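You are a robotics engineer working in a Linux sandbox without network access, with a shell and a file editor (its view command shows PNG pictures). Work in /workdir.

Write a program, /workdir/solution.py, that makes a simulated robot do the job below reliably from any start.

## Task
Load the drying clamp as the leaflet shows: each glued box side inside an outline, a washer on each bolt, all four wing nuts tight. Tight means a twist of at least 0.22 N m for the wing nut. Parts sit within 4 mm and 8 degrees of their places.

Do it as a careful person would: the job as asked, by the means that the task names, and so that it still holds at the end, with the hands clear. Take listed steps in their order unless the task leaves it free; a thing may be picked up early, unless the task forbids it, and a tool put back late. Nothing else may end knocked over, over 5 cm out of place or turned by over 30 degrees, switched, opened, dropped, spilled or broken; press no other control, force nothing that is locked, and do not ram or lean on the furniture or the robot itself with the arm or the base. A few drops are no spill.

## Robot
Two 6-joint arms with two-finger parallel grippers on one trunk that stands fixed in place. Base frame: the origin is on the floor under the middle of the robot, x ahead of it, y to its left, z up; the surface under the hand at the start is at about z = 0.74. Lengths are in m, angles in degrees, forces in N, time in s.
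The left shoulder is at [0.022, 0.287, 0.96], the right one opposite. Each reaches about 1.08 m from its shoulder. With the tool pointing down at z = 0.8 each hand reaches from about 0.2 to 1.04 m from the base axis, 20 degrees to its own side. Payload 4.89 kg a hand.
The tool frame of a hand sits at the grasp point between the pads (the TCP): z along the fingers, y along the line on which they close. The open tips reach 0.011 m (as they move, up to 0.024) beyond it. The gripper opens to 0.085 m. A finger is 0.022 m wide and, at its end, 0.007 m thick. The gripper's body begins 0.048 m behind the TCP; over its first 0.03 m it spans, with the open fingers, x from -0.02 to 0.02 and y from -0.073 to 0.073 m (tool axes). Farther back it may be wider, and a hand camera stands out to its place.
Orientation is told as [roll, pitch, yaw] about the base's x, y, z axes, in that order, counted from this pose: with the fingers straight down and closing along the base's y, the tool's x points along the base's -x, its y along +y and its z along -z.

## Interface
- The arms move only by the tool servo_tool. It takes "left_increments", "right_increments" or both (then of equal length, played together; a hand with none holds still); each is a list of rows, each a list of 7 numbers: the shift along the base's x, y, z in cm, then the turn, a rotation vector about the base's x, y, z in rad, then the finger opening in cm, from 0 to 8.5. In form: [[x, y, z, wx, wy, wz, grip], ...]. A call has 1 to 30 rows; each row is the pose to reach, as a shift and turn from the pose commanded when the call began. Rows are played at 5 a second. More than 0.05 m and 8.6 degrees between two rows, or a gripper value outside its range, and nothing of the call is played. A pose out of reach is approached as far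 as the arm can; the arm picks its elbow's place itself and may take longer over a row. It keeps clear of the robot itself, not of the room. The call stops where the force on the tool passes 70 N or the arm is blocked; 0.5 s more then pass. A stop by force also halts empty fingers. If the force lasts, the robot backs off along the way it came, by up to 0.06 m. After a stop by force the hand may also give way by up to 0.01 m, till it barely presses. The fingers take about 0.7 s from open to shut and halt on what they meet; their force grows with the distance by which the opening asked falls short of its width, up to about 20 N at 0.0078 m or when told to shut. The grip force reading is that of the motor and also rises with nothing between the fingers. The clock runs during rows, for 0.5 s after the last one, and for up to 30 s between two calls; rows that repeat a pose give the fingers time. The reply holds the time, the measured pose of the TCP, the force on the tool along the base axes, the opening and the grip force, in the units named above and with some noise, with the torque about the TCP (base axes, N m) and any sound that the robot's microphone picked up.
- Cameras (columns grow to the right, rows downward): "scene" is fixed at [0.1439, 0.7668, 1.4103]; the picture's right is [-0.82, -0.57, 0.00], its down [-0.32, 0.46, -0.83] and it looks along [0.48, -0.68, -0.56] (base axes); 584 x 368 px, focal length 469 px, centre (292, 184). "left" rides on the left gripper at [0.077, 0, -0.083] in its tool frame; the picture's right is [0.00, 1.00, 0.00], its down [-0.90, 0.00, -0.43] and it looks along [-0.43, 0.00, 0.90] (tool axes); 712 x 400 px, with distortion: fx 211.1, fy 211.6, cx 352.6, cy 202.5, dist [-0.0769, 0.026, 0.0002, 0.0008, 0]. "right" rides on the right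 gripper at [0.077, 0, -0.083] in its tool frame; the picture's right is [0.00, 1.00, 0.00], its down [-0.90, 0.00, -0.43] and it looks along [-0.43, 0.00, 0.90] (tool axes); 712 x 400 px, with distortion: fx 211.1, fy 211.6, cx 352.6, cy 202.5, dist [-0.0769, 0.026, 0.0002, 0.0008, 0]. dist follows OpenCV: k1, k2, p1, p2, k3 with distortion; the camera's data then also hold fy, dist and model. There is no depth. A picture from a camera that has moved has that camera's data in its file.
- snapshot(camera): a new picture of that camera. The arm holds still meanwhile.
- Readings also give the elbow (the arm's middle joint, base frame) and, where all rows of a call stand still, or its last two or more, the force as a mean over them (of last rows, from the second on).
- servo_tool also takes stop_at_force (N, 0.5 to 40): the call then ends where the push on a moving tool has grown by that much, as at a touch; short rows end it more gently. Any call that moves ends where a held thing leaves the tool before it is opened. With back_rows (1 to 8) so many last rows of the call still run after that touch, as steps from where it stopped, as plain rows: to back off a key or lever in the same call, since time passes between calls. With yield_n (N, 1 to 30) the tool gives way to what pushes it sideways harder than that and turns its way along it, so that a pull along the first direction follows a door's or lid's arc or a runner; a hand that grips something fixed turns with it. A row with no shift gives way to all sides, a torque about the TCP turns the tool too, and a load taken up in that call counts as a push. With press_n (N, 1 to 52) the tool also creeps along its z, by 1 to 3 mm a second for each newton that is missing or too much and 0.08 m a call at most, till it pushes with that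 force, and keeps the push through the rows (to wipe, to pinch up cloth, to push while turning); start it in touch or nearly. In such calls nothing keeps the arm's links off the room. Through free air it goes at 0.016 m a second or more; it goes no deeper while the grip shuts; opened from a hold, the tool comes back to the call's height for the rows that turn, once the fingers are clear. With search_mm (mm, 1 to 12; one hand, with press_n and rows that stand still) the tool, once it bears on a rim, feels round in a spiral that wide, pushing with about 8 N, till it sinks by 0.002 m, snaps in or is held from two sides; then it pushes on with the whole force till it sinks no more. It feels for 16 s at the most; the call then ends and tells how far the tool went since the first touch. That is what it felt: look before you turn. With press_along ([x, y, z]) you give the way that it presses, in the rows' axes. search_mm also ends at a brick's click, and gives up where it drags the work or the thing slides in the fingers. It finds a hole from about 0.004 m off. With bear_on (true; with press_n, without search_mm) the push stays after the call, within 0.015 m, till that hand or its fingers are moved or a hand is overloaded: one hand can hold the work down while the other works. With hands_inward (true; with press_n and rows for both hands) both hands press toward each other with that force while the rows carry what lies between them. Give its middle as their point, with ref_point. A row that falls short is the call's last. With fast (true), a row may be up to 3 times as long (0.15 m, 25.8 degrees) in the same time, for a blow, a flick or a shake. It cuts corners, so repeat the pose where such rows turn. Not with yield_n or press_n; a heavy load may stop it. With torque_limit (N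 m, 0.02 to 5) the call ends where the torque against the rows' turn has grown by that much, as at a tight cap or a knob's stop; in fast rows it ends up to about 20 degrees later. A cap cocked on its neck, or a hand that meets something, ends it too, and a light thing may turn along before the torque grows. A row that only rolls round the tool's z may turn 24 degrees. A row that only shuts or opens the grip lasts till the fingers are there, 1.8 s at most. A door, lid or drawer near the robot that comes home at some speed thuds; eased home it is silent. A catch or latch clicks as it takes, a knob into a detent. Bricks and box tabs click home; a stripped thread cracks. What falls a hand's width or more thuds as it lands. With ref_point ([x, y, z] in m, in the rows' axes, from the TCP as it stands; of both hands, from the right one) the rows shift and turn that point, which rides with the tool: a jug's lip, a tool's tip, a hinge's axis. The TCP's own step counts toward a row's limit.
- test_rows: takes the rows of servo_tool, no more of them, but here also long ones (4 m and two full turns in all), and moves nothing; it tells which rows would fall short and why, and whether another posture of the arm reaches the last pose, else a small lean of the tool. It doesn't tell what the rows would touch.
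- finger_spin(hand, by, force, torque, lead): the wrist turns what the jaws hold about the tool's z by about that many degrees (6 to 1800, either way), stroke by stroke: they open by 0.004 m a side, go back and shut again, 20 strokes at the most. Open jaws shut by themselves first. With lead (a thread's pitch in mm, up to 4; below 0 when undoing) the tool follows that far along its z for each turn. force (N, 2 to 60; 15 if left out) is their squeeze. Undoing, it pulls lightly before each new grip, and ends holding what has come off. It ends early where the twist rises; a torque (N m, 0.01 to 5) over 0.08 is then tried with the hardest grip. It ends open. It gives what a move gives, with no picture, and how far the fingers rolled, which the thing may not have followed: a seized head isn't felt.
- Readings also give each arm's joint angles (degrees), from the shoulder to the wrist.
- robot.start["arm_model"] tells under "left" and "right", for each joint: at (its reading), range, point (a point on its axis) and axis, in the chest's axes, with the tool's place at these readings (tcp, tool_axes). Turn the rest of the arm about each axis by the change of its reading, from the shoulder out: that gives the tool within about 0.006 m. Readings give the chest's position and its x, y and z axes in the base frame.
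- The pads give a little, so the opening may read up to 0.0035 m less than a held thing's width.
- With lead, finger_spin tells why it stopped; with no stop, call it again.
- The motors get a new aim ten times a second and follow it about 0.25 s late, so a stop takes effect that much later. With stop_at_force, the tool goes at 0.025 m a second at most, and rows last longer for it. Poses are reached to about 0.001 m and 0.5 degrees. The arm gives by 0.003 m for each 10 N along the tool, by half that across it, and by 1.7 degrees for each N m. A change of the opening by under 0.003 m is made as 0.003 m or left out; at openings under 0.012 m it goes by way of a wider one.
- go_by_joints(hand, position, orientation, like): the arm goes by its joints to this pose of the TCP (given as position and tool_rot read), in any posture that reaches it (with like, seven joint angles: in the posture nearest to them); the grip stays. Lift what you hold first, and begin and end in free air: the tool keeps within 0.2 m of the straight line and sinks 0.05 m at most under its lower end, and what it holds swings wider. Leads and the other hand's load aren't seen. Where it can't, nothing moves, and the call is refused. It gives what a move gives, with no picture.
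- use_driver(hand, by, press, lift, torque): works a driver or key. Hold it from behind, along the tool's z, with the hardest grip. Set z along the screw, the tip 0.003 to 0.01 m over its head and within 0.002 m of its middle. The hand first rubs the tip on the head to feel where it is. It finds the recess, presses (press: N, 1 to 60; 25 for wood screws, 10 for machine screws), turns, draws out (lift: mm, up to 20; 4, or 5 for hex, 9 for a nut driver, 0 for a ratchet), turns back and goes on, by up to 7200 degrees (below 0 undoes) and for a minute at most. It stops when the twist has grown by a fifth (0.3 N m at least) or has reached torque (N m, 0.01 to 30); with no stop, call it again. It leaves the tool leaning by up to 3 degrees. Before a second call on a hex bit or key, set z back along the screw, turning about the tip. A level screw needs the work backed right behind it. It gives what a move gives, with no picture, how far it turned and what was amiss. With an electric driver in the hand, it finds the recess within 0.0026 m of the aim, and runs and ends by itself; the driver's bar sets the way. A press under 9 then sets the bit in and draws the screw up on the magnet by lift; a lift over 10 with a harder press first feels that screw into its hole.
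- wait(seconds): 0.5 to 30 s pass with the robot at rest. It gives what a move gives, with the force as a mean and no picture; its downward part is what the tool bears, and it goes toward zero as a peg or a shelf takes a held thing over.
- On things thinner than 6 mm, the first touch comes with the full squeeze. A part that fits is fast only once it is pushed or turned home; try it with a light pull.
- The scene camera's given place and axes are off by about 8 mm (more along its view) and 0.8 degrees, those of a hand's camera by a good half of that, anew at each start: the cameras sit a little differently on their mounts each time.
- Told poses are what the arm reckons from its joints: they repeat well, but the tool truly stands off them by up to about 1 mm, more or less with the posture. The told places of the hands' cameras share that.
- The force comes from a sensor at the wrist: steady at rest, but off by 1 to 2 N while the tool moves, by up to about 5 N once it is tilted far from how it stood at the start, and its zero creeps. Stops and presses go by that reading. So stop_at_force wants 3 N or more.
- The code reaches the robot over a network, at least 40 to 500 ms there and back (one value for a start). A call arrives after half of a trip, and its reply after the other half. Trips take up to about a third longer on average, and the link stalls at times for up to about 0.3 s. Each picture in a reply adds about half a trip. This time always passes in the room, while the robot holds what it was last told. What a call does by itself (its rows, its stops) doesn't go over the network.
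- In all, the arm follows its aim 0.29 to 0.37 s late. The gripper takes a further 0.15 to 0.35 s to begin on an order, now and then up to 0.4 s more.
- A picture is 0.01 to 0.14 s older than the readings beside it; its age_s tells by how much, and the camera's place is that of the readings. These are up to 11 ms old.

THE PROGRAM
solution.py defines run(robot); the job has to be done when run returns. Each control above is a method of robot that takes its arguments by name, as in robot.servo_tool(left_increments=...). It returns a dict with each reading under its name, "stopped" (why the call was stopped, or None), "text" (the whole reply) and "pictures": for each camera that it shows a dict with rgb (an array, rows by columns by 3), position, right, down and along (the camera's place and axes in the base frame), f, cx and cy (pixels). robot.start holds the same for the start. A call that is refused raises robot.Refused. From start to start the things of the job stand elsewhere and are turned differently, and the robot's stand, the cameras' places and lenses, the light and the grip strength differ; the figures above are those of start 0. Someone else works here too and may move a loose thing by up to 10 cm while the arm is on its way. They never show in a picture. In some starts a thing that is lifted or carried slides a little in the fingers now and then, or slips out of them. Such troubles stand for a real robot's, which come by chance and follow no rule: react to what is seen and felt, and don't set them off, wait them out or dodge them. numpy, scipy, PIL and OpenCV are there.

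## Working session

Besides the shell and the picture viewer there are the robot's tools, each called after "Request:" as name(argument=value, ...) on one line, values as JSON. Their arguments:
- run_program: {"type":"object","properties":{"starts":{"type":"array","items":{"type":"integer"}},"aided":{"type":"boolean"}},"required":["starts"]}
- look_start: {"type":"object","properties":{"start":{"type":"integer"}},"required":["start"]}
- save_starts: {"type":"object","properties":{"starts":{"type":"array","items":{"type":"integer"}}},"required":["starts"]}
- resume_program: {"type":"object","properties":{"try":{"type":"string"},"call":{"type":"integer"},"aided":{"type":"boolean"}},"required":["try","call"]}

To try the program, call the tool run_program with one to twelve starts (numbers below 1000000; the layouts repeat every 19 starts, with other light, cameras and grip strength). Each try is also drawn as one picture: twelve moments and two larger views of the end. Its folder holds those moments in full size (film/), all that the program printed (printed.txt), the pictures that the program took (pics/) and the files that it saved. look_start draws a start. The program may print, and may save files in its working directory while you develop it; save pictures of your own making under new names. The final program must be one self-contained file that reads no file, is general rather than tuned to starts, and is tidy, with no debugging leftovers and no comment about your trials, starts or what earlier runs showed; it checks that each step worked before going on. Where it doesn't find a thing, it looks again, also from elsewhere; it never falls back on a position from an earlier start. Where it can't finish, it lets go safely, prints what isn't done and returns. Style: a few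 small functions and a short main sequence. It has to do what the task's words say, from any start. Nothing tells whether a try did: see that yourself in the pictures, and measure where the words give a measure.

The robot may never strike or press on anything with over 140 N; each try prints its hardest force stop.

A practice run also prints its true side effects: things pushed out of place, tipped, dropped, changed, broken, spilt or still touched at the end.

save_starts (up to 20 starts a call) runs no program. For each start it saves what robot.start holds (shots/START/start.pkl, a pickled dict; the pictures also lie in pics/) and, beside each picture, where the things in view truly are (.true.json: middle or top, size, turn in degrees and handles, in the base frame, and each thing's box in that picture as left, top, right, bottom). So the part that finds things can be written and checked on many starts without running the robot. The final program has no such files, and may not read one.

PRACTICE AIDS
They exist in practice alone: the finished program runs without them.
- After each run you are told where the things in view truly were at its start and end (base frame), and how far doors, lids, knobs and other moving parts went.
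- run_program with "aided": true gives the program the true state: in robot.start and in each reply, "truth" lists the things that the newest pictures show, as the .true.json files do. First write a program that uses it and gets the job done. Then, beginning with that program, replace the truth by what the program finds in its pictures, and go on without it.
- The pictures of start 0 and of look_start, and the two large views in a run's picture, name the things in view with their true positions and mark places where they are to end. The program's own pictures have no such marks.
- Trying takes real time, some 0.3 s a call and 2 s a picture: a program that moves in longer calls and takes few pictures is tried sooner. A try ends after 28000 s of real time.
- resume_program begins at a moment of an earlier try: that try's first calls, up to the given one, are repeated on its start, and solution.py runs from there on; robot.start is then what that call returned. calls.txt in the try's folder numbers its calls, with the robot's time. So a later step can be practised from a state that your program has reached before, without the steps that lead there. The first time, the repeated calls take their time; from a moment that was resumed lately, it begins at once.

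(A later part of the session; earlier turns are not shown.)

View /workdir/v/a.png

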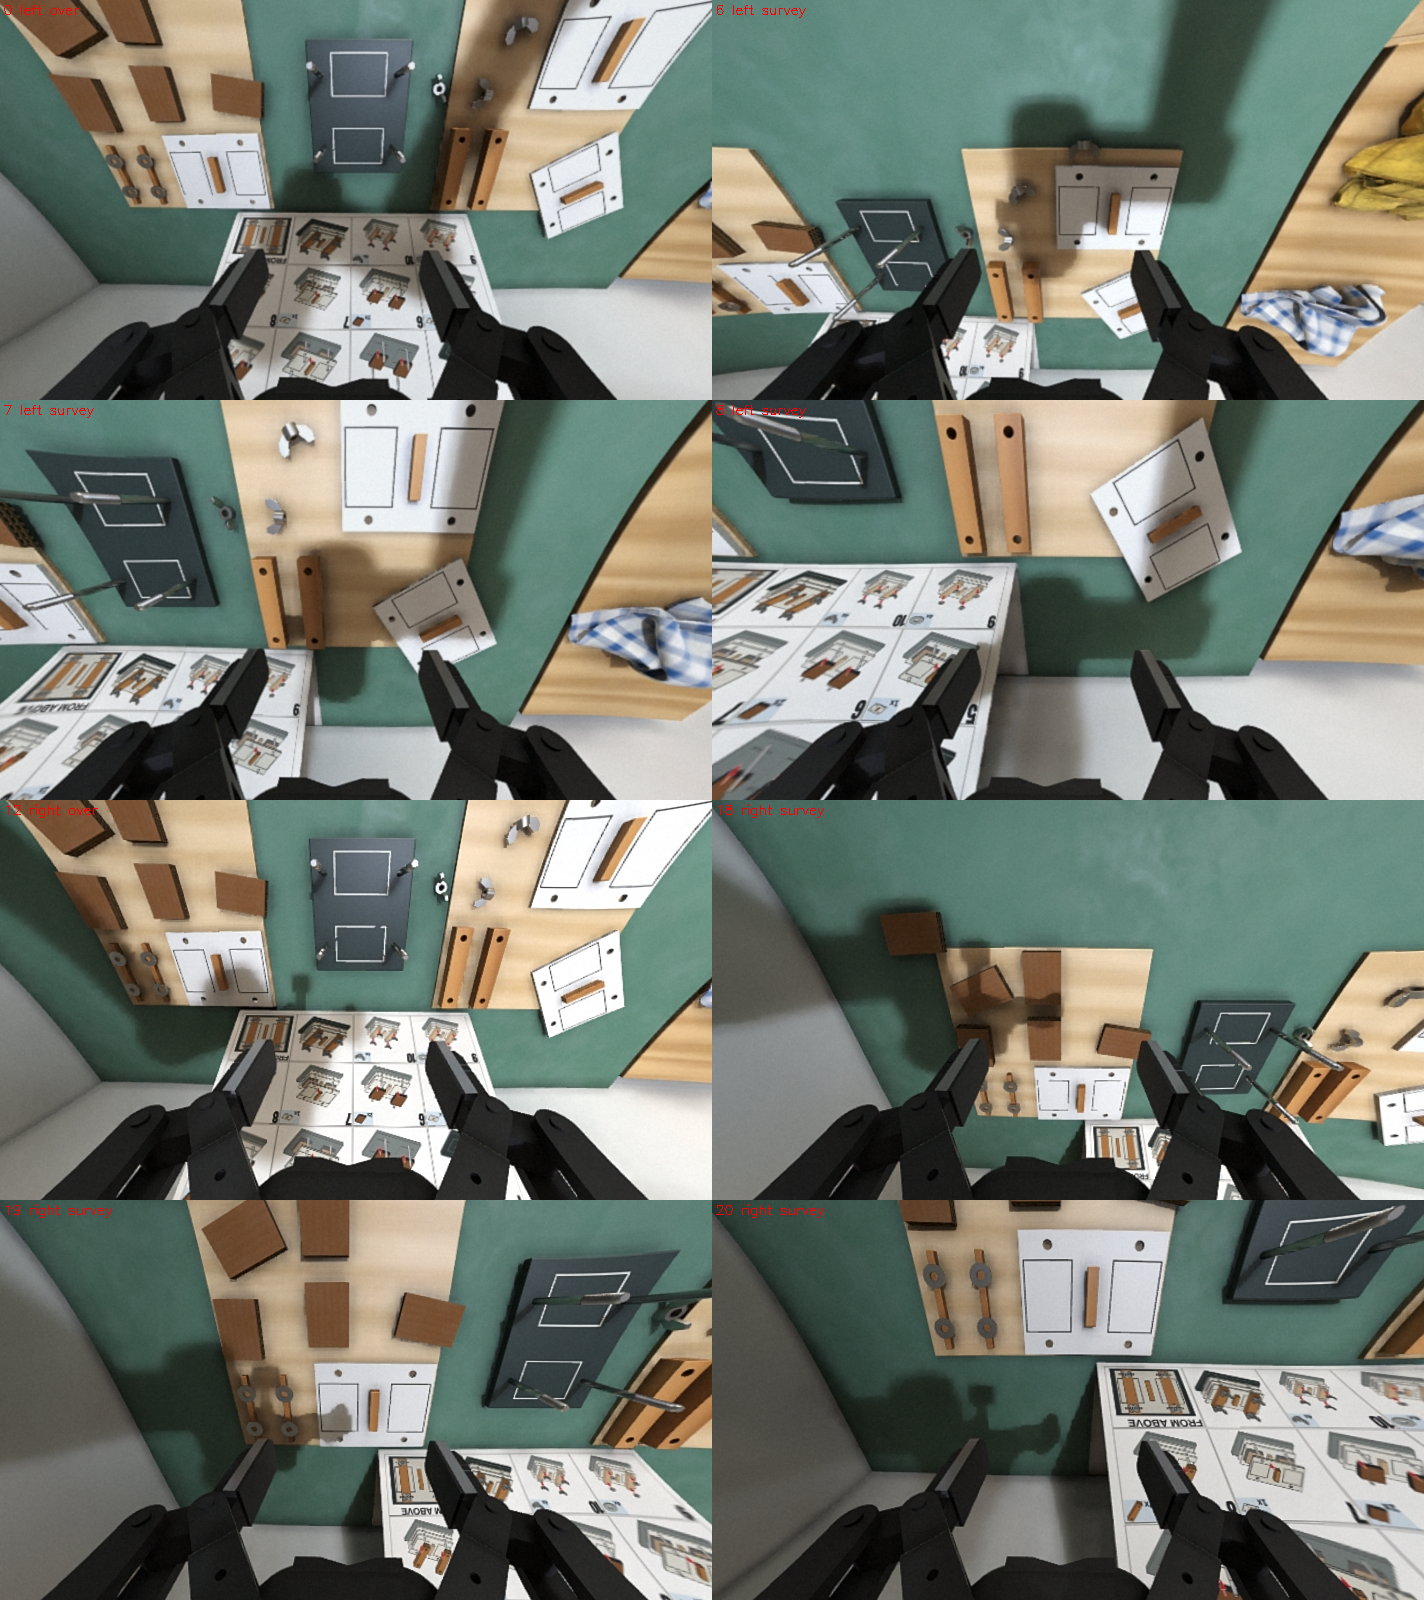

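View /workdir/start0/pics/000_scene.png

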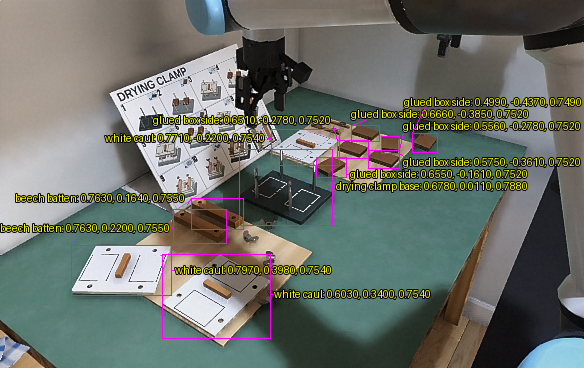

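Request:
run_program(starts=[20,21,22,23,24,25,26,27,28], aided=true)

```text
start 20: the program ran to its end; ended at 105 s after 59 calls; force stops 0; side effects: none; picture: runs/010_start20/film.png
truly, at the start (base frame, m): drying clamp base middle [0.705, 0.013, 0.788], turned 115.0 degrees; glued box side middle [0.651, -0.143, 0.752], turned -76.0 degrees; glued box side middle [0.556, -0.19, 0.752], turned -90.0 degrees; white caul middle [0.79, 0.316, 0.754], turned -176.0 degrees; glued box side middle [0.651, -0.278, 0.752], turned -90.0 degrees; glued box side middle [0.514, -0.439, 0.75], turned -67.0 degrees; white caul middle [0.535, 0.401, 0.754], turned -94.0 degrees; glued box side middle [0.651, -0.366, 0.752], turned -90.0 degrees; glued box side middle [0.556, -0.366, 0.752], turned -90.0 degrees; white caul middle [0.771, -0.22, 0.754], turned -90.0 degrees; beech batten middle [0.735, 0.217, 0.755], turned 93.0 degrees; beech batten middle [0.763, 0.164, 0.755], turned -90.0 degrees; washer middle [0.748, -0.34, 0.755], turned -90.0 degrees; washer middle [0.748, -0.392, 0.755], turned -90.0 degrees; washer middle [0.803, -0.34, 0.755], turned -90.0 degrees; washer middle [0.803, -0.392, 0.755], turned -90.0 degrees
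truly, at the end (base frame, m): drying clamp base middle [0.705, 0.013, 0.788], turned 115.0 degrees; glued box side middle [0.651, -0.143, 0.752], turned -76.0 degrees; glued box side middle [0.556, -0.19, 0.752], turned -90.0 degrees; white caul middle [0.79, 0.316, 0.754], turned -176.0 degrees; glued box side middle [0.651, -0.278, 0.752], turned -90.0 degrees; glued box side middle [0.514, -0.439, 0.75], turned -67.0 degrees; white caul middle [0.535, 0.401, 0.754], turned -94.0 degrees; glued box side middle [0.651, -0.366, 0.752], turned -90.0 degrees; glued box side middle [0.556, -0.366, 0.752], turned -90.0 degrees; white caul middle [0.771, -0.22, 0.754], turned -90.0 degrees; beech batten middle [0.735, 0.217, 0.755], turned 93.0 degrees; beech batten middle [0.763, 0.164, 0.755], turned -90.0 degrees; washer middle [0.748, -0.34, 0.755], turned -90.0 degrees; washer middle [0.748, -0.392, 0.755], turned -90.0 degrees; washer middle [0.803, -0.34, 0.755], turned -90.0 degrees; washer middle [0.803, -0.392, 0.755], turned -90.0 degrees
touch left True 0.7528691428134092 [0.3 0.5 1.1]
touch right True 0.7528691428134092 [0.2 0.9 0.1]

start 21: the program ran to its end; ended at 100 s after 59 calls; force stops 0; side effects: none; picture: runs/010_start21/film.png
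truly, at the start (base frame, m): drying clamp base middle [0.766, 0.01, 0.788], turned -87.0 degrees; glued box side middle [0.709, -0.151, 0.752], turned -175.0 degrees; glued box side middle [0.606, -0.19, 0.752], turned -90.0 degrees; white caul middle [0.829, 0.409, 0.754], turned -87.0 degrees; glued box side middle [0.701, -0.278, 0.752], turned -90.0 degrees; glued box side middle [0.606, -0.278, 0.752], turned -90.0 degrees; white caul middle [0.645, 0.373, 0.754], turned 94.0 degrees; glued box side middle [0.684, -0.403, 0.752], turned 26.0 degrees; glued box side middle [0.578, -0.426, 0.751], turned -42.0 degrees; white caul middle [0.821, -0.22, 0.754], turned -90.0 degrees; beech batten middle [0.813, 0.22, 0.755], turned -90.0 degrees; beech batten middle [0.813, 0.164, 0.755], turned -90.0 degrees; washer middle [0.798, -0.34, 0.755], turned -90.0 degrees; washer middle [0.798, -0.392, 0.755], turned -90.0 degrees; washer middle [0.853, -0.34, 0.755], turned -90.0 degrees; washer middle [0.853, -0.392, 0.755], turned -90.0 degrees
truly, at the end (base frame, m): drying clamp base middle [0.766, 0.01, 0.788], turned -87.0 degrees; glued box side middle [0.606, -0.19, 0.752], turned -90.0 degrees; white caul middle [0.829, 0.409, 0.754], turned -87.0 degrees; glued box side middle [0.701, -0.278, 0.752], turned -90.0 degrees; glued box side middle [0.606, -0.278, 0.752], turned -90.0 degrees; white caul middle [0.645, 0.373, 0.754], turned 94.0 degrees; glued box side middle [0.684, -0.403, 0.752], turned 26.0 degrees; glued box side middle [0.578, -0.426, 0.751], turned -42.0 degrees; white caul middle [0.821, -0.22, 0.754], turned -90.0 degrees; beech batten middle [0.813, 0.22, 0.755], turned -90.0 degrees; beech batten middle [0.813, 0.164, 0.755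], turned -90.0 degrees; washer middle [0.798, -0.34, 0.755], turned -90.0 degrees; washer middle [0.798, -0.392, 0.755], turned -90.0 degrees; washer middle [0.853, -0.34, 0.755], turned -90.0 degrees; washer middle [0.853, -0.392, 0.755], turned -90.0 degrees; wing nut middle [0.59, 0.115, 0.747], turned 118.0 degrees
touch left True 0.7530691428134092 [ 0.2 -0.2  1. ]
touch right True 0.7528691428134092 [-0.2 -0.1  0.9]

start 22: the program ran to its end; ended at 113 s after 60 calls; force stops 0; side effects: none; picture: runs/010_start22/film.png
truly, at the start (base frame, m): drying clamp base middle [0.8, -0.092, 0.788], turned -171.0 degrees; glued box side middle [0.753, -0.271, 0.752], turned -50.0 degrees; glued box side middle [0.658, -0.271, 0.752], turned 76.0 degrees; white caul middle [0.901, 0.25, 0.754], turned -157.0 degrees; glued box side middle [0.751, -0.378, 0.752], turned -90.0 degrees; glued box side middle [0.625, -0.548, 0.749], turned 126.0 degrees; white caul middle [0.679, 0.294, 0.754], turned -45.0 degrees; glued box side middle [0.784, -0.449, 0.752], turned 76.0 degrees; glued box side middle [0.656, -0.438, 0.752], turned -15.0 degrees; white caul middle [0.871, -0.32, 0.754], turned -90.0 degrees; beech batten middle [0.863, 0.12, 0.755], turned -90.0 degrees; beech batten middle [0.863, 0.064, 0.755], turned -90.0 degrees; washer middle [0.848, -0.44, 0.755], turned -90.0 degrees; washer middle [0.848, -0.492, 0.755], turned -90.0 degrees; washer middle [0.903, -0.44, 0.755], turned -90.0 degrees; washer middle [0.903, -0.492, 0.755], turned -90.0 degrees
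truly, at the end (base frame, m): drying clamp base middle [0.8, -0.092, 0.788], turned -171.0 degrees; glued box side middle [0.753, -0.271, 0.752], turned -50.0 degrees; glued box side middle [0.658, -0.271, 0.752], turned 76.0 degrees; white caul middle [0.901, 0.25, 0.754], turned -157.0 degrees; glued box side middle [0.751, -0.378, 0.752], turned -90.0 degrees; glued box side middle [0.625, -0.548, 0.749], turned 126.0 degrees; white caul middle [0.679, 0.294, 0.754], turned -45.0 degrees; glued box side middle [0.784, -0.449, 0.752], turned 76.0 degrees; glued box side middle [0.656, -0.438, 0.752], turned -15.0 degrees; white caul middle [0.871, -0.32, 0.754], turned -90.0 degrees; beech batten middle [0.863, 0.12, 0.755], turned -90.0 degrees; beech batten middle [0.863, 0.064, 0.755], turned -90.0 degrees; washer middle [0.848, -0.44, 0.755], turned -90.0 degrees; washer middle [0.848, -0.492, 0.755], turned -90.0 degrees; washer middle [0.903, -0.44, 0.755], turned -90.0 degrees; washer middle [0.903, -0.492, 0.755], turned -90.0 degrees
touch left True 0.7522691428134092 [0.5 0.  1.2]
touch right True 0.7529691428134092 [-0.2 -0.4  0.8]

start 23: the program ran to its end; ended at 98 s after 59 calls; force stops 0; side effects: none; picture: runs/010_start23/film.png
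truly, at the start (base frame, m): drying clamp base middle [0.694, -0.003, 0.788], turned -92.0 degrees; glued box side middle [0.651, -0.19, 0.752], turned -90.0 degrees; glued box side middle [0.549, -0.154, 0.752], turned -4.0 degrees; white caul middle [0.782, 0.423, 0.754], turned -59.0 degrees; glued box side middle [0.651, -0.278, 0.752], turned -90.0 degrees; glued box side middle [0.556, -0.278, 0.752], turned -90.0 degrees; white caul middle [0.552, 0.396, 0.754], turned -120.0 degrees; glued box side middle [0.651, -0.393, 0.752], turned 22.0 degrees; glued box side middle [0.556, -0.366, 0.752], turned -90.0 degrees; white caul middle [0.771, -0.22, 0.754], turned -90.0 degrees; beech batten middle [0.763, 0.22, 0.755], turned -90.0 degrees; beech batten middle [0.763, 0.164, 0.755], turned -90.0 degrees; washer middle [0.748, -0.34, 0.755], turned -90.0 degrees; washer middle [0.748, -0.392, 0.755], turned -90.0 degrees; washer middle [0.803, -0.34, 0.755], turned -90.0 degrees; washer middle [0.803, -0.392, 0.755], turned -90.0 degrees
truly, at the end (base frame, m): drying clamp base middle [0.694, -0.003, 0.788], turned -92.0 degrees; glued box side middle [0.651, -0.19, 0.752], turned -90.0 degrees; glued box side middle [0.549, -0.154, 0.752], turned -4.0 degrees; white caul middle [0.782, 0.423, 0.754], turned -59.0 degrees; glued box side middle [0.651, -0.278, 0.752], turned -90.0 degrees; glued box side middle [0.556, -0.278, 0.752], turned -90.0 degrees; white caul middle [0.552, 0.396, 0.754], turned -120.0 degrees; glued box side middle [0.651, -0.393, 0.752], turned 22.0 degrees; glued box side middle [0.556, -0.366, 0.752], turned -90.0 degrees; white caul middle [0.771, -0.22, 0.754], turned -90.0 degrees; beech batten middle [0.763, 0.22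, 0.755], turned -90.0 degrees; beech batten middle [0.763, 0.164, 0.755], turned -90.0 degrees; washer middle [0.748, -0.34, 0.755], turned -90.0 degrees; washer middle [0.748, -0.392, 0.755], turned -90.0 degrees; washer middle [0.803, -0.34, 0.755], turned -90.0 degrees; washer middle [0.803, -0.392, 0.755], turned -90.0 degrees
touch left True 0.7528691428134092 [-0.1 -0.2  1. ]
touch right True 0.7528691428134092 [0.8 0.1 1.4]

start 24: the program ran to its end; ended at 104 s after 59 calls; force stops 0; side effects: none; picture: runs/010_start24/film.png
truly, at the start (base frame, m): drying clamp base middle [0.722, -0.009, 0.788], turned -88.0 degrees; glued box side middle [0.65, -0.163, 0.752], turned -12.0 degrees; glued box side middle [0.549, -0.161, 0.752], turned -177.0 degrees; white caul middle [0.804, 0.4, 0.754], turned -5.0 degrees; glued box side middle [0.645, -0.333, 0.752], turned -94.0 degrees; glued box side middle [0.448, -0.43, 0.746], turned -102.0 degrees; white caul middle [0.566, 0.344, 0.754], turned -14.0 degrees; glued box side middle [0.658, -0.417, 0.752], turned -119.0 degrees; glued box side middle [0.556, -0.431, 0.75], turned 166.0 degrees; white caul middle [0.771, -0.22, 0.754], turned -90.0 degrees; beech batten middle [0.763, 0.22, 0.755], turned -90.0 degrees; beech batten middle [0.763, 0.164, 0.755], turned -90.0 degrees; washer middle [0.748, -0.34, 0.755], turned -90.0 degrees; washer middle [0.748, -0.392, 0.755], turned -90.0 degrees; washer middle [0.803, -0.34, 0.755], turned -90.0 degrees; washer middle [0.803, -0.392, 0.755], turned -90.0 degrees
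truly, at the end (base frame, m): drying clamp base middle [0.722, -0.009, 0.788], turned -88.0 degrees; glued box side middle [0.65, -0.163, 0.752], turned -12.0 degrees; glued box side middle [0.549, -0.161, 0.752], turned -177.0 degrees; white caul middle [0.804, 0.4, 0.754], turned -5.0 degrees; glued box side middle [0.645, -0.333, 0.752], turned -94.0 degrees; glued box side middle [0.448, -0.43, 0.746], turned -102.0 degrees; white caul middle [0.566, 0.344, 0.754], turned -14.0 degrees; glued box side middle [0.658, -0.417, 0.752], turned -119.0 degrees; glued box side middle [0.556, -0.431, 0.75], turned 166.0 degrees; white caul middle [0.771, -0.22, 0.754], turned -90.0 degrees; beech batten middle [0.763, 0.22, 0.755], turned -90.0 degrees; beech batten middle [0.763, 0.164, 0.755], turned -90.0 degrees; washer middle [0.748, -0.34, 0.755], turned -90.0 degrees; washer middle [0.748, -0.392, 0.755], turned -90.0 degrees; washer middle [0.803, -0.34, 0.755], turned -90.0 degrees; washer middle [0.803, -0.392, 0.755], turned -90.0 degrees
touch left True 0.7520691428134092 [0.  0.1 0.6]
touch right True 0.7527691428134092 [-0.3 -0.1  0.9]

start 25: the program ran to its end; ended at 104 s after 60 calls; force stops 0; side effects: none; picture: runs/010_start25/film.png
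truly, at the start (base frame, m): drying clamp base middle [0.713, -0.117, 0.788], turned -17.0 degrees; glued box side middle [0.689, -0.287, 0.752], turned -92.0 degrees; glued box side middle [0.595, -0.284, 0.752], turned -92.0 degrees; white caul middle [0.843, 0.288, 0.754], turned -81.0 degrees; glued box side middle [0.687, -0.375, 0.752], turned -92.0 degrees; glued box side middle [0.592, -0.372, 0.752], turned -92.0 degrees; white caul middle [0.59, 0.279, 0.754], turned 58.0 degrees; glued box side middle [0.709, -0.494, 0.752], turned 0.0 degrees; glued box side middle [0.623, -0.538, 0.75], turned 112.0 degrees; white caul middle [0.809, -0.32, 0.754], turned -92.0 degrees; beech batten middle [0.798, 0.011, 0.749], turned -88.0 degrees; beech batten middle [0.813, 0.064, 0.755], turned -90.0 degrees; washer middle [0.782, -0.44, 0.755], turned -92.0 degrees; washer middle [0.78, -0.492, 0.755], turned -92.0 degrees; washer middle [0.837, -0.442, 0.755], turned -92.0 degrees; washer middle [0.835, -0.494, 0.755], turned -92.0 degrees
truly, at the end (base frame, m): drying clamp base middle [0.713, -0.117, 0.788], turned -17.0 degrees; glued box side middle [0.689, -0.287, 0.752], turned -92.0 degrees; glued box side middle [0.595, -0.284, 0.752], turned -92.0 degrees; white caul middle [0.843, 0.288, 0.754], turned -81.0 degrees; glued box side middle [0.687, -0.375, 0.752], turned -92.0 degrees; glued box side middle [0.592, -0.372, 0.752], turned -92.0 degrees; white caul middle [0.59, 0.279, 0.754], turned 58.0 degrees; glued box side middle [0.709, -0.494, 0.752], turned 0.0 degrees; glued box side middle [0.623, -0.538, 0.75], turned 112.0 degrees; white caul middle [0.809, -0.32, 0.754], turned -92.0 degrees; beech batten middle [0.798, 0.011, 0.749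], turned -88.0 degrees; beech batten middle [0.813, 0.064, 0.755], turned -90.0 degrees; washer middle [0.782, -0.44, 0.755], turned -92.0 degrees; washer middle [0.78, -0.492, 0.755], turned -92.0 degrees; washer middle [0.837, -0.442, 0.755], turned -92.0 degrees; washer middle [0.835, -0.494, 0.755], turned -92.0 degrees
touch left True 0.7517691428134092 [-0.6  0.2  1. ]
touch right True 0.7529691428134092 [-0.2  0.2  0.9]

start 26: the program ran to its end; ended at 103 s after 60 calls; force stops 0; side effects: none; picture: runs/010_start26/film.png
truly, at the start (base frame, m): drying clamp base middle [0.615, -0.058, 0.788], turned 179.0 degrees; glued box side middle [0.618, -0.193, 0.752], turned 5.0 degrees; glued box side middle [0.492, -0.213, 0.752], turned -84.0 degrees; white caul middle [0.767, 0.352, 0.754], turned 128.0 degrees; glued box side middle [0.576, -0.337, 0.752], turned -7.0 degrees; glued box side middle [0.492, -0.349, 0.752], turned -64.0 degrees; white caul middle [0.532, 0.333, 0.754], turned -44.0 degrees; glued box side middle [0.615, -0.478, 0.751], turned -141.0 degrees; glued box side middle [0.497, -0.487, 0.75], turned -103.0 degrees; white caul middle [0.721, -0.27, 0.754], turned -90.0 degrees; beech batten middle [0.713, 0.17, 0.755], turned -90.0 degrees; beech batten middle [0.695, 0.084, 0.753], turned -90.0 degrees; washer middle [0.698, -0.39, 0.755], turned -90.0 degrees; washer middle [0.698, -0.442, 0.755], turned -90.0 degrees; washer middle [0.753, -0.39, 0.755], turned -90.0 degrees; washer middle [0.753, -0.442, 0.755], turned -90.0 degrees
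truly, at the end (base frame, m): drying clamp base middle [0.615, -0.058, 0.788], turned 179.0 degrees; glued box side middle [0.618, -0.193, 0.752], turned 5.0 degrees; glued box side middle [0.492, -0.213, 0.752], turned -84.0 degrees; white caul middle [0.767, 0.352, 0.754], turned 128.0 degrees; glued box side middle [0.576, -0.337, 0.752], turned -7.0 degrees; glued box side middle [0.492, -0.349, 0.752], turned -64.0 degrees; white caul middle [0.532, 0.333, 0.754], turned -44.0 degrees; glued box side middle [0.615, -0.478, 0.751], turned -141.0 degrees; glued box side middle [0.497, -0.487, 0.75], turned -103.0 degrees; white caul middle [0.721, -0.27, 0.754], turned -90.0 degrees; beech batten middle [0.713, 0.17, 0.755], turned -90.0 degrees; beech batten middle [0.695, 0.084, 0.753], turned -90.0 degrees; washer middle [0.698, -0.39, 0.755], turned -90.0 degrees; washer middle [0.698, -0.442, 0.755], turned -90.0 degrees; washer middle [0.753, -0.39, 0.755], turned -90.0 degrees; washer middle [0.753, -0.442, 0.755], turned -90.0 degrees
touch left True 0.7531691428134092 [-0.7 -0.1  1.6]
touch right True 0.7526691428134092 [-0.4  0.6  0.8]

start 27: the program ran to its end; ended at 106 s after 59 calls; force stops 0; side effects: none; picture: runs/010_start27/film.png
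truly, at the start (base frame, m): drying clamp base middle [0.829, 0.003, 0.788], turned -89.0 degrees; glued box side middle [0.746, -0.151, 0.752], turned -136.0 degrees; glued box side middle [0.656, -0.19, 0.752], turned -90.0 degrees; white caul middle [0.896, 0.401, 0.754], turned 133.0 degrees; glued box side middle [0.751, -0.278, 0.752], turned -90.0 degrees; glued box side middle [0.649, -0.269, 0.752], turned -107.0 degrees; white caul middle [0.681, 0.376, 0.754], turned -12.0 degrees; glued box side middle [0.773, -0.364, 0.752], turned -176.0 degrees; glued box side middle [0.601, -0.391, 0.75], turned -66.0 degrees; white caul middle [0.871, -0.22, 0.754], turned -90.0 degrees; beech batten middle [0.861, 0.221, 0.755], turned -90.0 degrees; beech batten middle [0.83, 0.127, 0.749], turned -91.0 degrees; washer middle [0.848, -0.34, 0.755], turned -90.0 degrees; washer middle [0.848, -0.392, 0.755], turned -90.0 degrees; washer middle [0.903, -0.34, 0.755], turned -90.0 degrees; washer middle [0.903, -0.392, 0.755], turned -90.0 degrees
truly, at the end (base frame, m): drying clamp base middle [0.829, 0.003, 0.788], turned -89.0 degrees; glued box side middle [0.746, -0.151, 0.752], turned -136.0 degrees; glued box side middle [0.656, -0.19, 0.752], turned -90.0 degrees; white caul middle [0.896, 0.401, 0.754], turned 133.0 degrees; glued box side middle [0.751, -0.278, 0.752], turned -90.0 degrees; glued box side middle [0.649, -0.269, 0.752], turned -107.0 degrees; white caul middle [0.681, 0.376, 0.754], turned -12.0 degrees; glued box side middle [0.773, -0.364, 0.752], turned -176.0 degrees; glued box side middle [0.601, -0.391, 0.75], turned -66.0 degrees; white caul middle [0.871, -0.22, 0.754], turned -90.0 degrees; beech batten middle [0.861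, 0.221, 0.755], turned -90.0 degrees; beech batten middle [0.83, 0.127, 0.749], turned -91.0 degrees; washer middle [0.848, -0.34, 0.755], turned -90.0 degrees; washer middle [0.848, -0.392, 0.755], turned -90.0 degrees; washer middle [0.903, -0.392, 0.755], turned -90.0 degrees; wing nut middle [0.746, 0.205, 0.754], turned 94.0 degrees
touch left True 0.7529691428134092 [-0.2  0.2  0.9]
touch right True 0.7528691428134092 [-0.1 -0.3  0.8]

start 28: the program ran to its end; ended at 118 s after 60 calls; force stops 0; side effects: none; picture: runs/010_start28/film.png
truly, at the start (base frame, m): drying clamp base middle [0.725, -0.027, 0.788], turned 5.0 degrees; glued box side middle [0.748, -0.206, 0.752], turned -90.0 degrees; glued box side middle [0.653, -0.207, 0.752], turned -90.0 degrees; white caul middle [0.91, 0.407, 0.754], turned 65.0 degrees; glued box side middle [0.748, -0.294, 0.752], turned -90.0 degrees; glued box side middle [0.653, -0.295, 0.752], turned -90.0 degrees; white caul middle [0.626, 0.371, 0.754], turned 125.0 degrees; glued box side middle [0.775, -0.388, 0.752], turned -72.0 degrees; glued box side middle [0.487, -0.395, 0.746], turned -104.0 degrees; white caul middle [0.868, -0.236, 0.754], turned -90.0 degrees; beech batten middle [0.827, 0.18, 0.755], turned 41.0 degrees; beech batten middle [0.872, -0.001, 0.749], turned -176.0 degrees; washer middle [0.845, -0.356, 0.755], turned -90.0 degrees; washer middle [0.845, -0.408, 0.755], turned -90.0 degrees; washer middle [0.9, -0.356, 0.755], turned -90.0 degrees; washer middle [0.9, -0.408, 0.755], turned -90.0 degrees
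truly, at the end (base frame, m): drying clamp base middle [0.725, -0.027, 0.788], turned 5.0 degrees; glued box side middle [0.748, -0.206, 0.752], turned -90.0 degrees; glued box side middle [0.653, -0.207, 0.752], turned -90.0 degrees; white caul middle [0.91, 0.407, 0.754], turned 65.0 degrees; glued box side middle [0.748, -0.294, 0.752], turned -90.0 degrees; glued box side middle [0.653, -0.295, 0.752], turned -90.0 degrees; white caul middle [0.626, 0.371, 0.754], turned 125.0 degrees; glued box side middle [0.775, -0.388, 0.752], turned -72.0 degrees; glued box side middle [0.487, -0.395, 0.746], turned -104.0 degrees; white caul middle [0.868, -0.236, 0.754], turned -90.0 degrees; beech batten middle [0.827, 0.18, 0.755], turned 41.0 degrees; beech batten middle [0.872, -0.001, 0.749], turned -176.0 degrees; washer middle [0.845, -0.356, 0.755], turned -90.0 degrees; washer middle [0.845, -0.408, 0.755], turned -90.0 degrees; wing nut middle [0.733, 0.22, 0.756], turned 0.0 degrees; wing nut middle [0.708, 0.109, 0.747], turned -49.0 degrees
touch left True 0.7523691428134092 [0.3 0.2 1.8]
touch right True 0.7524691428134092 [ 0.7 -0.2  0.8]
```

Request:
run_program(starts=[29,30,31,32,33,34,35,36], aided=true)

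```text
start 29: the program ran to its end; ended at 98 s after 59 calls; force stops 0; side effects: none; picture: runs/011_start29/film.png
truly, at the start (base frame, m): drying clamp base middle [0.697, -0.012, 0.788], turned -87.0 degrees; glued box side middle [0.651, -0.163, 0.752], turned -118.0 degrees; glued box side middle [0.556, -0.19, 0.752], turned -90.0 degrees; white caul middle [0.759, 0.359, 0.754], turned -91.0 degrees; glued box side middle [0.651, -0.278, 0.752], turned -90.0 degrees; glued box side middle [0.569, -0.281, 0.752], turned 164.0 degrees; white caul middle [0.571, 0.398, 0.754], turned 77.0 degrees; glued box side middle [0.67, -0.422, 0.752], turned -55.0 degrees; glued box side middle [0.482, -0.393, 0.749], turned -39.0 degrees; white caul middle [0.771, -0.22, 0.754], turned -90.0 degrees; beech batten middle [0.763, 0.22, 0.755], turned -90.0 degrees; beech batten middle [0.763, 0.164, 0.755], turned -90.0 degrees; washer middle [0.748, -0.34, 0.755], turned -90.0 degrees; washer middle [0.748, -0.392, 0.755], turned -90.0 degrees; washer middle [0.803, -0.34, 0.755], turned -90.0 degrees; washer middle [0.803, -0.392, 0.755], turned -90.0 degrees
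truly, at the end (base frame, m): drying clamp base middle [0.697, -0.012, 0.788], turned -87.0 degrees; glued box side middle [0.651, -0.163, 0.752], turned -118.0 degrees; glued box side middle [0.556, -0.19, 0.752], turned -90.0 degrees; white caul middle [0.759, 0.359, 0.754], turned -91.0 degrees; glued box side middle [0.651, -0.278, 0.752], turned -90.0 degrees; glued box side middle [0.569, -0.281, 0.752], turned 164.0 degrees; white caul middle [0.571, 0.398, 0.754], turned 77.0 degrees; glued box side middle [0.67, -0.422, 0.752], turned -55.0 degrees; glued box side middle [0.482, -0.393, 0.749], turned -39.0 degrees; white caul middle [0.771, -0.22, 0.754], turned -90.0 degrees; beech batten middle [0.763, 0.22, 0.755], turned -90.0 degrees; beech batten middle [0.763, 0.164, 0.755], turned -90.0 degrees; washer middle [0.748, -0.34, 0.755], turned -90.0 degrees; washer middle [0.748, -0.392, 0.755], turned -90.0 degrees; washer middle [0.803, -0.34, 0.755], turned -90.0 degrees; washer middle [0.803, -0.392, 0.755], turned -90.0 degrees
touch left True 0.7524691428134092 [0.4 0.4 0.7]
touch right True 0.7527691428134092 [-0.4 -0.2  0.5]

start 30: the program ran to its end; ended at 103 s after 60 calls; force stops 0; side effects: none; picture: runs/011_start30/film.png
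truly, at the start (base frame, m): drying clamp base middle [0.712, -0.001, 0.788], turned -163.0 degrees; glued box side middle [0.651, -0.19, 0.752], turned -90.0 degrees; glued box side middle [0.541, -0.174, 0.752], turned -108.0 degrees; white caul middle [0.771, 0.416, 0.754], turned -104.0 degrees; glued box side middle [0.651, -0.278, 0.752], turned -90.0 degrees; glued box side middle [0.556, -0.278, 0.752], turned -90.0 degrees; white caul middle [0.603, 0.34, 0.754], turned -90.0 degrees; glued box side middle [0.684, -0.427, 0.751], turned 26.0 degrees; glued box side middle [0.579, -0.437, 0.75], turned -28.0 degrees; white caul middle [0.771, -0.22, 0.754], turned -90.0 degrees; beech batten middle [0.763, 0.22, 0.755], turned -90.0 degrees; beech batten middle [0.763, 0.164, 0.755], turned -90.0 degrees; washer middle [0.748, -0.34, 0.755], turned -90.0 degrees; washer middle [0.748, -0.392, 0.755], turned -90.0 degrees; washer middle [0.803, -0.34, 0.755], turned -90.0 degrees; washer middle [0.803, -0.392, 0.755], turned -90.0 degrees
truly, at the end (base frame, m): drying clamp base middle [0.712, -0.001, 0.788], turned -163.0 degrees; glued box side middle [0.651, -0.19, 0.752], turned -90.0 degrees; glued box side middle [0.541, -0.174, 0.752], turned -108.0 degrees; white caul middle [0.771, 0.416, 0.754], turned -104.0 degrees; glued box side middle [0.651, -0.278, 0.752], turned -90.0 degrees; glued box side middle [0.556, -0.278, 0.752], turned -90.0 degrees; white caul middle [0.603, 0.34, 0.754], turned -90.0 degrees; glued box side middle [0.684, -0.427, 0.751], turned 26.0 degrees; glued box side middle [0.579, -0.437, 0.75], turned -28.0 degrees; white caul middle [0.771, -0.22, 0.754], turned -90.0 degrees; beech batten middle [0.763, 0.22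, 0.755], turned -90.0 degrees; beech batten middle [0.763, 0.164, 0.755], turned -90.0 degrees; washer middle [0.748, -0.34, 0.755], turned -90.0 degrees; washer middle [0.748, -0.392, 0.755], turned -90.0 degrees; washer middle [0.803, -0.34, 0.755], turned -90.0 degrees; washer middle [0.803, -0.392, 0.755], turned -90.0 degrees
touch left True 0.7522691428134092 [-0.8  0.2  1.1]
touch right True 0.7521691428134092 [-0.2  0.5  0.9]

start 31: the program ran to its end; ended at 119 s after 59 calls; force stops 0; side effects: none; picture: runs/011_start31/film.png
truly, at the start (base frame, m): drying clamp base middle [0.805, 0.019, 0.788], turned -88.0 degrees; glued box side middle [0.749, -0.155, 0.752], turned -151.0 degrees; glued box side middle [0.653, -0.168, 0.752], turned 29.0 degrees; white caul middle [0.931, 0.405, 0.754], turned 145.0 degrees; glued box side middle [0.744, -0.276, 0.752], turned -93.0 degrees; glued box side middle [0.649, -0.271, 0.752], turned -93.0 degrees; white caul middle [0.696, 0.396, 0.754], turned 94.0 degrees; glued box side middle [0.751, -0.389, 0.752], turned 137.0 degrees; glued box side middle [0.617, -0.411, 0.752], turned -126.0 degrees; white caul middle [0.867, -0.224, 0.754], turned -93.0 degrees; beech batten middle [0.863, 0.22, 0.755], turned -90.0 degrees; beech batten middle [0.863, 0.164, 0.755], turned -90.0 degrees; washer middle [0.838, -0.343, 0.755], turned -93.0 degrees; washer middle [0.835, -0.395, 0.755], turned -93.0 degrees; washer middle [0.893, -0.346, 0.755], turned -93.0 degrees; washer middle [0.89, -0.398, 0.755], turned -93.0 degrees
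truly, at the end (base frame, m): drying clamp base middle [0.805, 0.019, 0.788], turned -88.0 degrees; glued box side middle [0.749, -0.155, 0.752], turned -151.0 degrees; glued box side middle [0.653, -0.168, 0.752], turned 29.0 degrees; white caul middle [0.931, 0.405, 0.754], turned 145.0 degrees; glued box side middle [0.744, -0.276, 0.752], turned -93.0 degrees; glued box side middle [0.649, -0.271, 0.752], turned -93.0 degrees; white caul middle [0.696, 0.396, 0.754], turned 94.0 degrees; glued box side middle [0.751, -0.389, 0.752], turned 137.0 degrees; glued box side middle [0.617, -0.411, 0.752], turned -126.0 degrees; white caul middle [0.867, -0.224, 0.754], turned -93.0 degrees; beech batten middle [0.863, 0.22, 0.755], turned -90.0 degrees; beech batten middle [0.863, 0.164, 0.755], turned -90.0 degrees; washer middle [0.838, -0.343, 0.755], turned -93.0 degrees; washer middle [0.835, -0.395, 0.755], turned -93.0 degrees; washer middle [0.893, -0.346, 0.755], turned -93.0 degrees; washer middle [0.89, -0.398, 0.755], turned -93.0 degrees
touch left True 0.7525691428134091 [0.  0.4 0.1]
touch right True 0.7528691428134092 [ 0.5 -0.1  1.4]

start 32: the program ran to its end; ended at 107 s after 60 calls; force stops 0; side effects: none; picture: runs/011_start32/film.png
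truly, at the start (base frame, m): drying clamp base middle [0.616, -0.021, 0.788], turned -159.0 degrees; glued box side middle [0.579, -0.272, 0.752], turned -171.0 degrees; glued box side middle [0.5, -0.249, 0.752], turned -93.0 degrees; white caul middle [0.713, 0.29, 0.754], turned -90.0 degrees; glued box side middle [0.575, -0.364, 0.752], turned -173.0 degrees; glued box side middle [0.496, -0.337, 0.752], turned -93.0 degrees; white caul middle [0.511, 0.333, 0.754], turned -36.0 degrees; glued box side middle [0.596, -0.466, 0.752], turned 105.0 degrees; glued box side middle [0.494, -0.476, 0.752], turned 145.0 degrees; white caul middle [0.714, -0.289, 0.754], turned -93.0 degrees; beech batten middle [0.713, 0.17, 0.755], turned -90.0 degrees; beech batten middle [0.713, 0.114, 0.755], turned -90.0 degrees; washer middle [0.685, -0.408, 0.755], turned -93.0 degrees; washer middle [0.682, -0.46, 0.755], turned -93.0 degrees; washer middle [0.74, -0.411, 0.755], turned -93.0 degrees; washer middle [0.737, -0.463, 0.755], turned -93.0 degrees
truly, at the end (base frame, m): drying clamp base middle [0.616, -0.021, 0.788], turned -159.0 degrees; glued box side middle [0.579, -0.272, 0.752], turned -171.0 degrees; glued box side middle [0.5, -0.249, 0.752], turned -93.0 degrees; white caul middle [0.713, 0.29, 0.754], turned -90.0 degrees; glued box side middle [0.575, -0.364, 0.752], turned -173.0 degrees; glued box side middle [0.496, -0.337, 0.752], turned -93.0 degrees; white caul middle [0.511, 0.333, 0.754], turned -36.0 degrees; glued box side middle [0.596, -0.466, 0.752], turned 105.0 degrees; glued box side middle [0.494, -0.476, 0.752], turned 145.0 degrees; white caul middle [0.714, -0.289, 0.754], turned -93.0 degrees; beech batten middle [0.713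, 0.17, 0.755], turned -90.0 degrees; beech batten middle [0.713, 0.114, 0.755], turned -90.0 degrees; washer middle [0.685, -0.408, 0.755], turned -93.0 degrees; washer middle [0.682, -0.46, 0.755], turned -93.0 degrees; washer middle [0.74, -0.411, 0.755], turned -93.0 degrees; washer middle [0.737, -0.463, 0.755], turned -93.0 degrees
touch left True 0.7521691428134092 [-0.7 -0.5  0.9]
touch right True 0.7527691428134092 [-0.3  0.3  0.8]

start 33: the program ran to its end; ended at 94 s after 59 calls; force stops 0; side effects: none; picture: runs/011_start33/film.png
truly, at the start (base frame, m): drying clamp base middle [0.763, -0.014, 0.788], turned -36.0 degrees; glued box side middle [0.751, -0.19, 0.752], turned -90.0 degrees; glued box side middle [0.656, -0.19, 0.752], turned -90.0 degrees; white caul middle [0.943, 0.389, 0.754], turned 116.0 degrees; glued box side middle [0.751, -0.278, 0.752], turned -90.0 degrees; glued box side middle [0.656, -0.278, 0.752], turned -90.0 degrees; white caul middle [0.651, 0.382, 0.754], turned 12.0 degrees; glued box side middle [0.73, -0.381, 0.752], turned -179.0 degrees; glued box side middle [0.631, -0.397, 0.752], turned -47.0 degrees; white caul middle [0.871, -0.22, 0.754], turned -90.0 degrees; beech batten middle [0.863, 0.22, 0.755], turned -90.0 degrees; beech batten middle [0.863, 0.164, 0.755], turned -90.0 degrees; washer middle [0.848, -0.34, 0.755], turned -90.0 degrees; washer middle [0.848, -0.392, 0.755], turned -90.0 degrees; washer middle [0.903, -0.34, 0.755], turned -90.0 degrees; washer middle [0.903, -0.392, 0.755], turned -90.0 degrees
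truly, at the end (base frame, m): drying clamp base middle [0.763, -0.014, 0.788], turned -36.0 degrees; glued box side middle [0.751, -0.19, 0.752], turned -90.0 degrees; glued box side middle [0.656, -0.19, 0.752], turned -90.0 degrees; white caul middle [0.943, 0.389, 0.754], turned 116.0 degrees; glued box side middle [0.751, -0.278, 0.752], turned -90.0 degrees; glued box side middle [0.656, -0.278, 0.752], turned -90.0 degrees; white caul middle [0.651, 0.382, 0.754], turned 12.0 degrees; glued box side middle [0.73, -0.381, 0.752], turned -179.0 degrees; glued box side middle [0.631, -0.397, 0.752], turned -47.0 degrees; white caul middle [0.871, -0.22, 0.754], turned -90.0 degrees; beech batten middle [0.863, 0.22, 0.755], turned -90.0 degrees; beech batten middle [0.863, 0.164, 0.755], turned -90.0 degrees; washer middle [0.848, -0.34, 0.755], turned -90.0 degrees; washer middle [0.848, -0.392, 0.755], turned -90.0 degrees; washer middle [0.903, -0.34, 0.755], turned -90.0 degrees; washer middle [0.903, -0.392, 0.755], turned -90.0 degrees
touch left True 0.7530691428134092 [0.1 0.3 1.1]
touch right True 0.7527691428134092 [ 0.4 -0.1  1.4]

start 34: the program ran to its end; ended at 100 s after 60 calls; force stops 0; side effects: none; picture: runs/011_start34/film.png
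truly, at the start (base frame, m): drying clamp base middle [0.751, 0.019, 0.788], turned 175.0 degrees; glued box side middle [0.698, -0.169, 0.752], turned -118.0 degrees; glued box side middle [0.593, -0.15, 0.752], turned 125.0 degrees; white caul middle [0.851, 0.405, 0.754], turned -47.0 degrees; glued box side middle [0.701, -0.278, 0.752], turned -90.0 degrees; glued box side middle [0.606, -0.278, 0.752], turned -90.0 degrees; white caul middle [0.601, 0.366, 0.754], turned -145.0 degrees; glued box side middle [0.701, -0.366, 0.752], turned -90.0 degrees; glued box side middle [0.55, -0.402, 0.75], turned 7.0 degrees; white caul middle [0.821, -0.22, 0.754], turned -90.0 degrees; beech batten middle [0.813, 0.22, 0.755], turned -90.0 degrees; beech batten middle [0.813, 0.164, 0.755], turned -90.0 degrees; washer middle [0.798, -0.34, 0.755], turned -90.0 degrees; washer middle [0.798, -0.392, 0.755], turned -90.0 degrees; washer middle [0.853, -0.34, 0.755], turned -90.0 degrees; washer middle [0.853, -0.392, 0.755], turned -90.0 degrees
truly, at the end (base frame, m): drying clamp base middle [0.751, 0.019, 0.788], turned 175.0 degrees; glued box side middle [0.698, -0.169, 0.752], turned -118.0 degrees; glued box side middle [0.593, -0.15, 0.752], turned 125.0 degrees; white caul middle [0.851, 0.405, 0.754], turned -47.0 degrees; glued box side middle [0.701, -0.278, 0.752], turned -90.0 degrees; glued box side middle [0.606, -0.278, 0.752], turned -90.0 degrees; white caul middle [0.601, 0.366, 0.754], turned -145.0 degrees; glued box side middle [0.701, -0.366, 0.752], turned -90.0 degrees; glued box side middle [0.55, -0.402, 0.75], turned 7.0 degrees; white caul middle [0.821, -0.22, 0.754], turned -90.0 degrees; beech batten middle [0.813, 0.22, 0.755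], turned -90.0 degrees; beech batten middle [0.813, 0.164, 0.755], turned -90.0 degrees; washer middle [0.798, -0.34, 0.755], turned -90.0 degrees; washer middle [0.798, -0.392, 0.755], turned -90.0 degrees; washer middle [0.853, -0.34, 0.755], turned -90.0 degrees; washer middle [0.853, -0.392, 0.755], turned -90.0 degrees
touch left True 0.7526691428134092 [-0.4  0.   1.1]
touch right True 0.7528691428134092 [0.7 0.8 0.8]

start 35: the program ran to its end; ended at 100 s after 60 calls; force stops 0; side effects: none; picture: runs/011_start35/film.png
truly, at the start (base frame, m): drying clamp base middle [0.728, 0.014, 0.788], turned 5.0 degrees; glued box side middle [0.701, -0.19, 0.752], turned -90.0 degrees; glued box side middle [0.606, -0.19, 0.752], turned -90.0 degrees; white caul middle [0.873, 0.342, 0.754], turned -168.0 degrees; glued box side middle [0.701, -0.278, 0.752], turned -90.0 degrees; glued box side middle [0.509, -0.404, 0.746], turned 168.0 degrees; white caul middle [0.564, 0.337, 0.754], turned 52.0 degrees; glued box side middle [0.691, -0.428, 0.751], turned 21.0 degrees; glued box side middle [0.606, -0.366, 0.752], turned -90.0 degrees; white caul middle [0.821, -0.22, 0.754], turned -90.0 degrees; beech batten middle [0.813, 0.22, 0.755], turned -90.0 degrees; beech batten middle [0.813, 0.164, 0.755], turned -90.0 degrees; washer middle [0.798, -0.34, 0.755], turned -90.0 degrees; washer middle [0.798, -0.392, 0.755], turned -90.0 degrees; washer middle [0.853, -0.34, 0.755], turned -90.0 degrees; washer middle [0.853, -0.392, 0.755], turned -90.0 degrees
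truly, at the end (base frame, m): drying clamp base middle [0.728, 0.014, 0.788], turned 5.0 degrees; glued box side middle [0.701, -0.19, 0.752], turned -90.0 degrees; glued box side middle [0.606, -0.19, 0.752], turned -90.0 degrees; white caul middle [0.873, 0.342, 0.754], turned -168.0 degrees; glued box side middle [0.701, -0.278, 0.752], turned -90.0 degrees; glued box side middle [0.509, -0.404, 0.746], turned 168.0 degrees; white caul middle [0.564, 0.337, 0.754], turned 52.0 degrees; glued box side middle [0.691, -0.428, 0.751], turned 21.0 degrees; glued box side middle [0.606, -0.366, 0.752], turned -90.0 degrees; white caul middle [0.821, -0.22, 0.754], turned -90.0 degrees; beech batten middle [0.813, 0.22, 0.755], turned -90.0 degrees; beech batten middle [0.813, 0.164, 0.755], turned -90.0 degrees; washer middle [0.798, -0.34, 0.755], turned -90.0 degrees; washer middle [0.798, -0.392, 0.755], turned -90.0 degrees; washer middle [0.853, -0.34, 0.755], turned -90.0 degrees; washer middle [0.853, -0.392, 0.755], turned -90.0 degrees
touch left True 0.7525691428134091 [-0.4  0.2  1.1]
touch right True 0.7521691428134092 [-0.4  0.   0.7]

start 36: the program ran to its end; ended at 128 s after 60 calls; force stops 0; side effects: none; picture: runs/011_start36/film.png
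truly, at the start (base frame, m): drying clamp base middle [0.688, -0.061, 0.788], turned 169.0 degrees; glued box side middle [0.701, -0.24, 0.752], turned -90.0 degrees; glued box side middle [0.606, -0.24, 0.752], turned -90.0 degrees; white caul middle [0.867, 0.358, 0.754], turned -56.0 degrees; glued box side middle [0.701, -0.328, 0.752], turned -90.0 degrees; glued box side middle [0.606, -0.328, 0.752], turned -90.0 degrees; white caul middle [0.586, 0.338, 0.754], turned -21.0 degrees; glued box side middle [0.726, -0.444, 0.752], turned 38.0 degrees; glued box side middle [0.607, -0.453, 0.752], turned 179.0 degrees; white caul middle [0.821, -0.27, 0.754], turned -90.0 degrees; beech batten middle [0.813, 0.17, 0.755], turned -90.0 degrees; beech batten middle [0.785, 0.045, 0.749], turned 62.0 degrees; washer middle [0.798, -0.39, 0.755], turned -90.0 degrees; washer middle [0.798, -0.442, 0.755], turned -90.0 degrees; washer middle [0.853, -0.39, 0.755], turned -90.0 degrees; washer middle [0.853, -0.442, 0.755], turned -90.0 degrees
truly, at the end (base frame, m): drying clamp base middle [0.688, -0.061, 0.788], turned 169.0 degrees; glued box side middle [0.701, -0.24, 0.752], turned -90.0 degrees; glued box side middle [0.606, -0.24, 0.752], turned -90.0 degrees; white caul middle [0.867, 0.358, 0.754], turned -56.0 degrees; glued box side middle [0.701, -0.328, 0.752], turned -90.0 degrees; glued box side middle [0.606, -0.328, 0.752], turned -90.0 degrees; white caul middle [0.586, 0.338, 0.754], turned -21.0 degrees; glued box side middle [0.726, -0.444, 0.752], turned 38.0 degrees; glued box side middle [0.607, -0.453, 0.752], turned 179.0 degrees; white caul middle [0.821, -0.27, 0.754], turned -90.0 degrees; beech batten middle [0.813, 0.17,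 0.755], turned -90.0 degrees; beech batten middle [0.785, 0.045, 0.749], turned 62.0 degrees; washer middle [0.798, -0.39, 0.755], turned -90.0 degrees; washer middle [0.798, -0.442, 0.755], turned -90.0 degrees; washer middle [0.853, -0.39, 0.755], turned -90.0 degrees; washer middle [0.853, -0.442, 0.755], turned -90.0 degrees
touch left True 0.7527691428134092 [-0.1 -0.2  0.8]
touch right True 0.7527691428134092 [ 0.2 -0.3  0.6]
```

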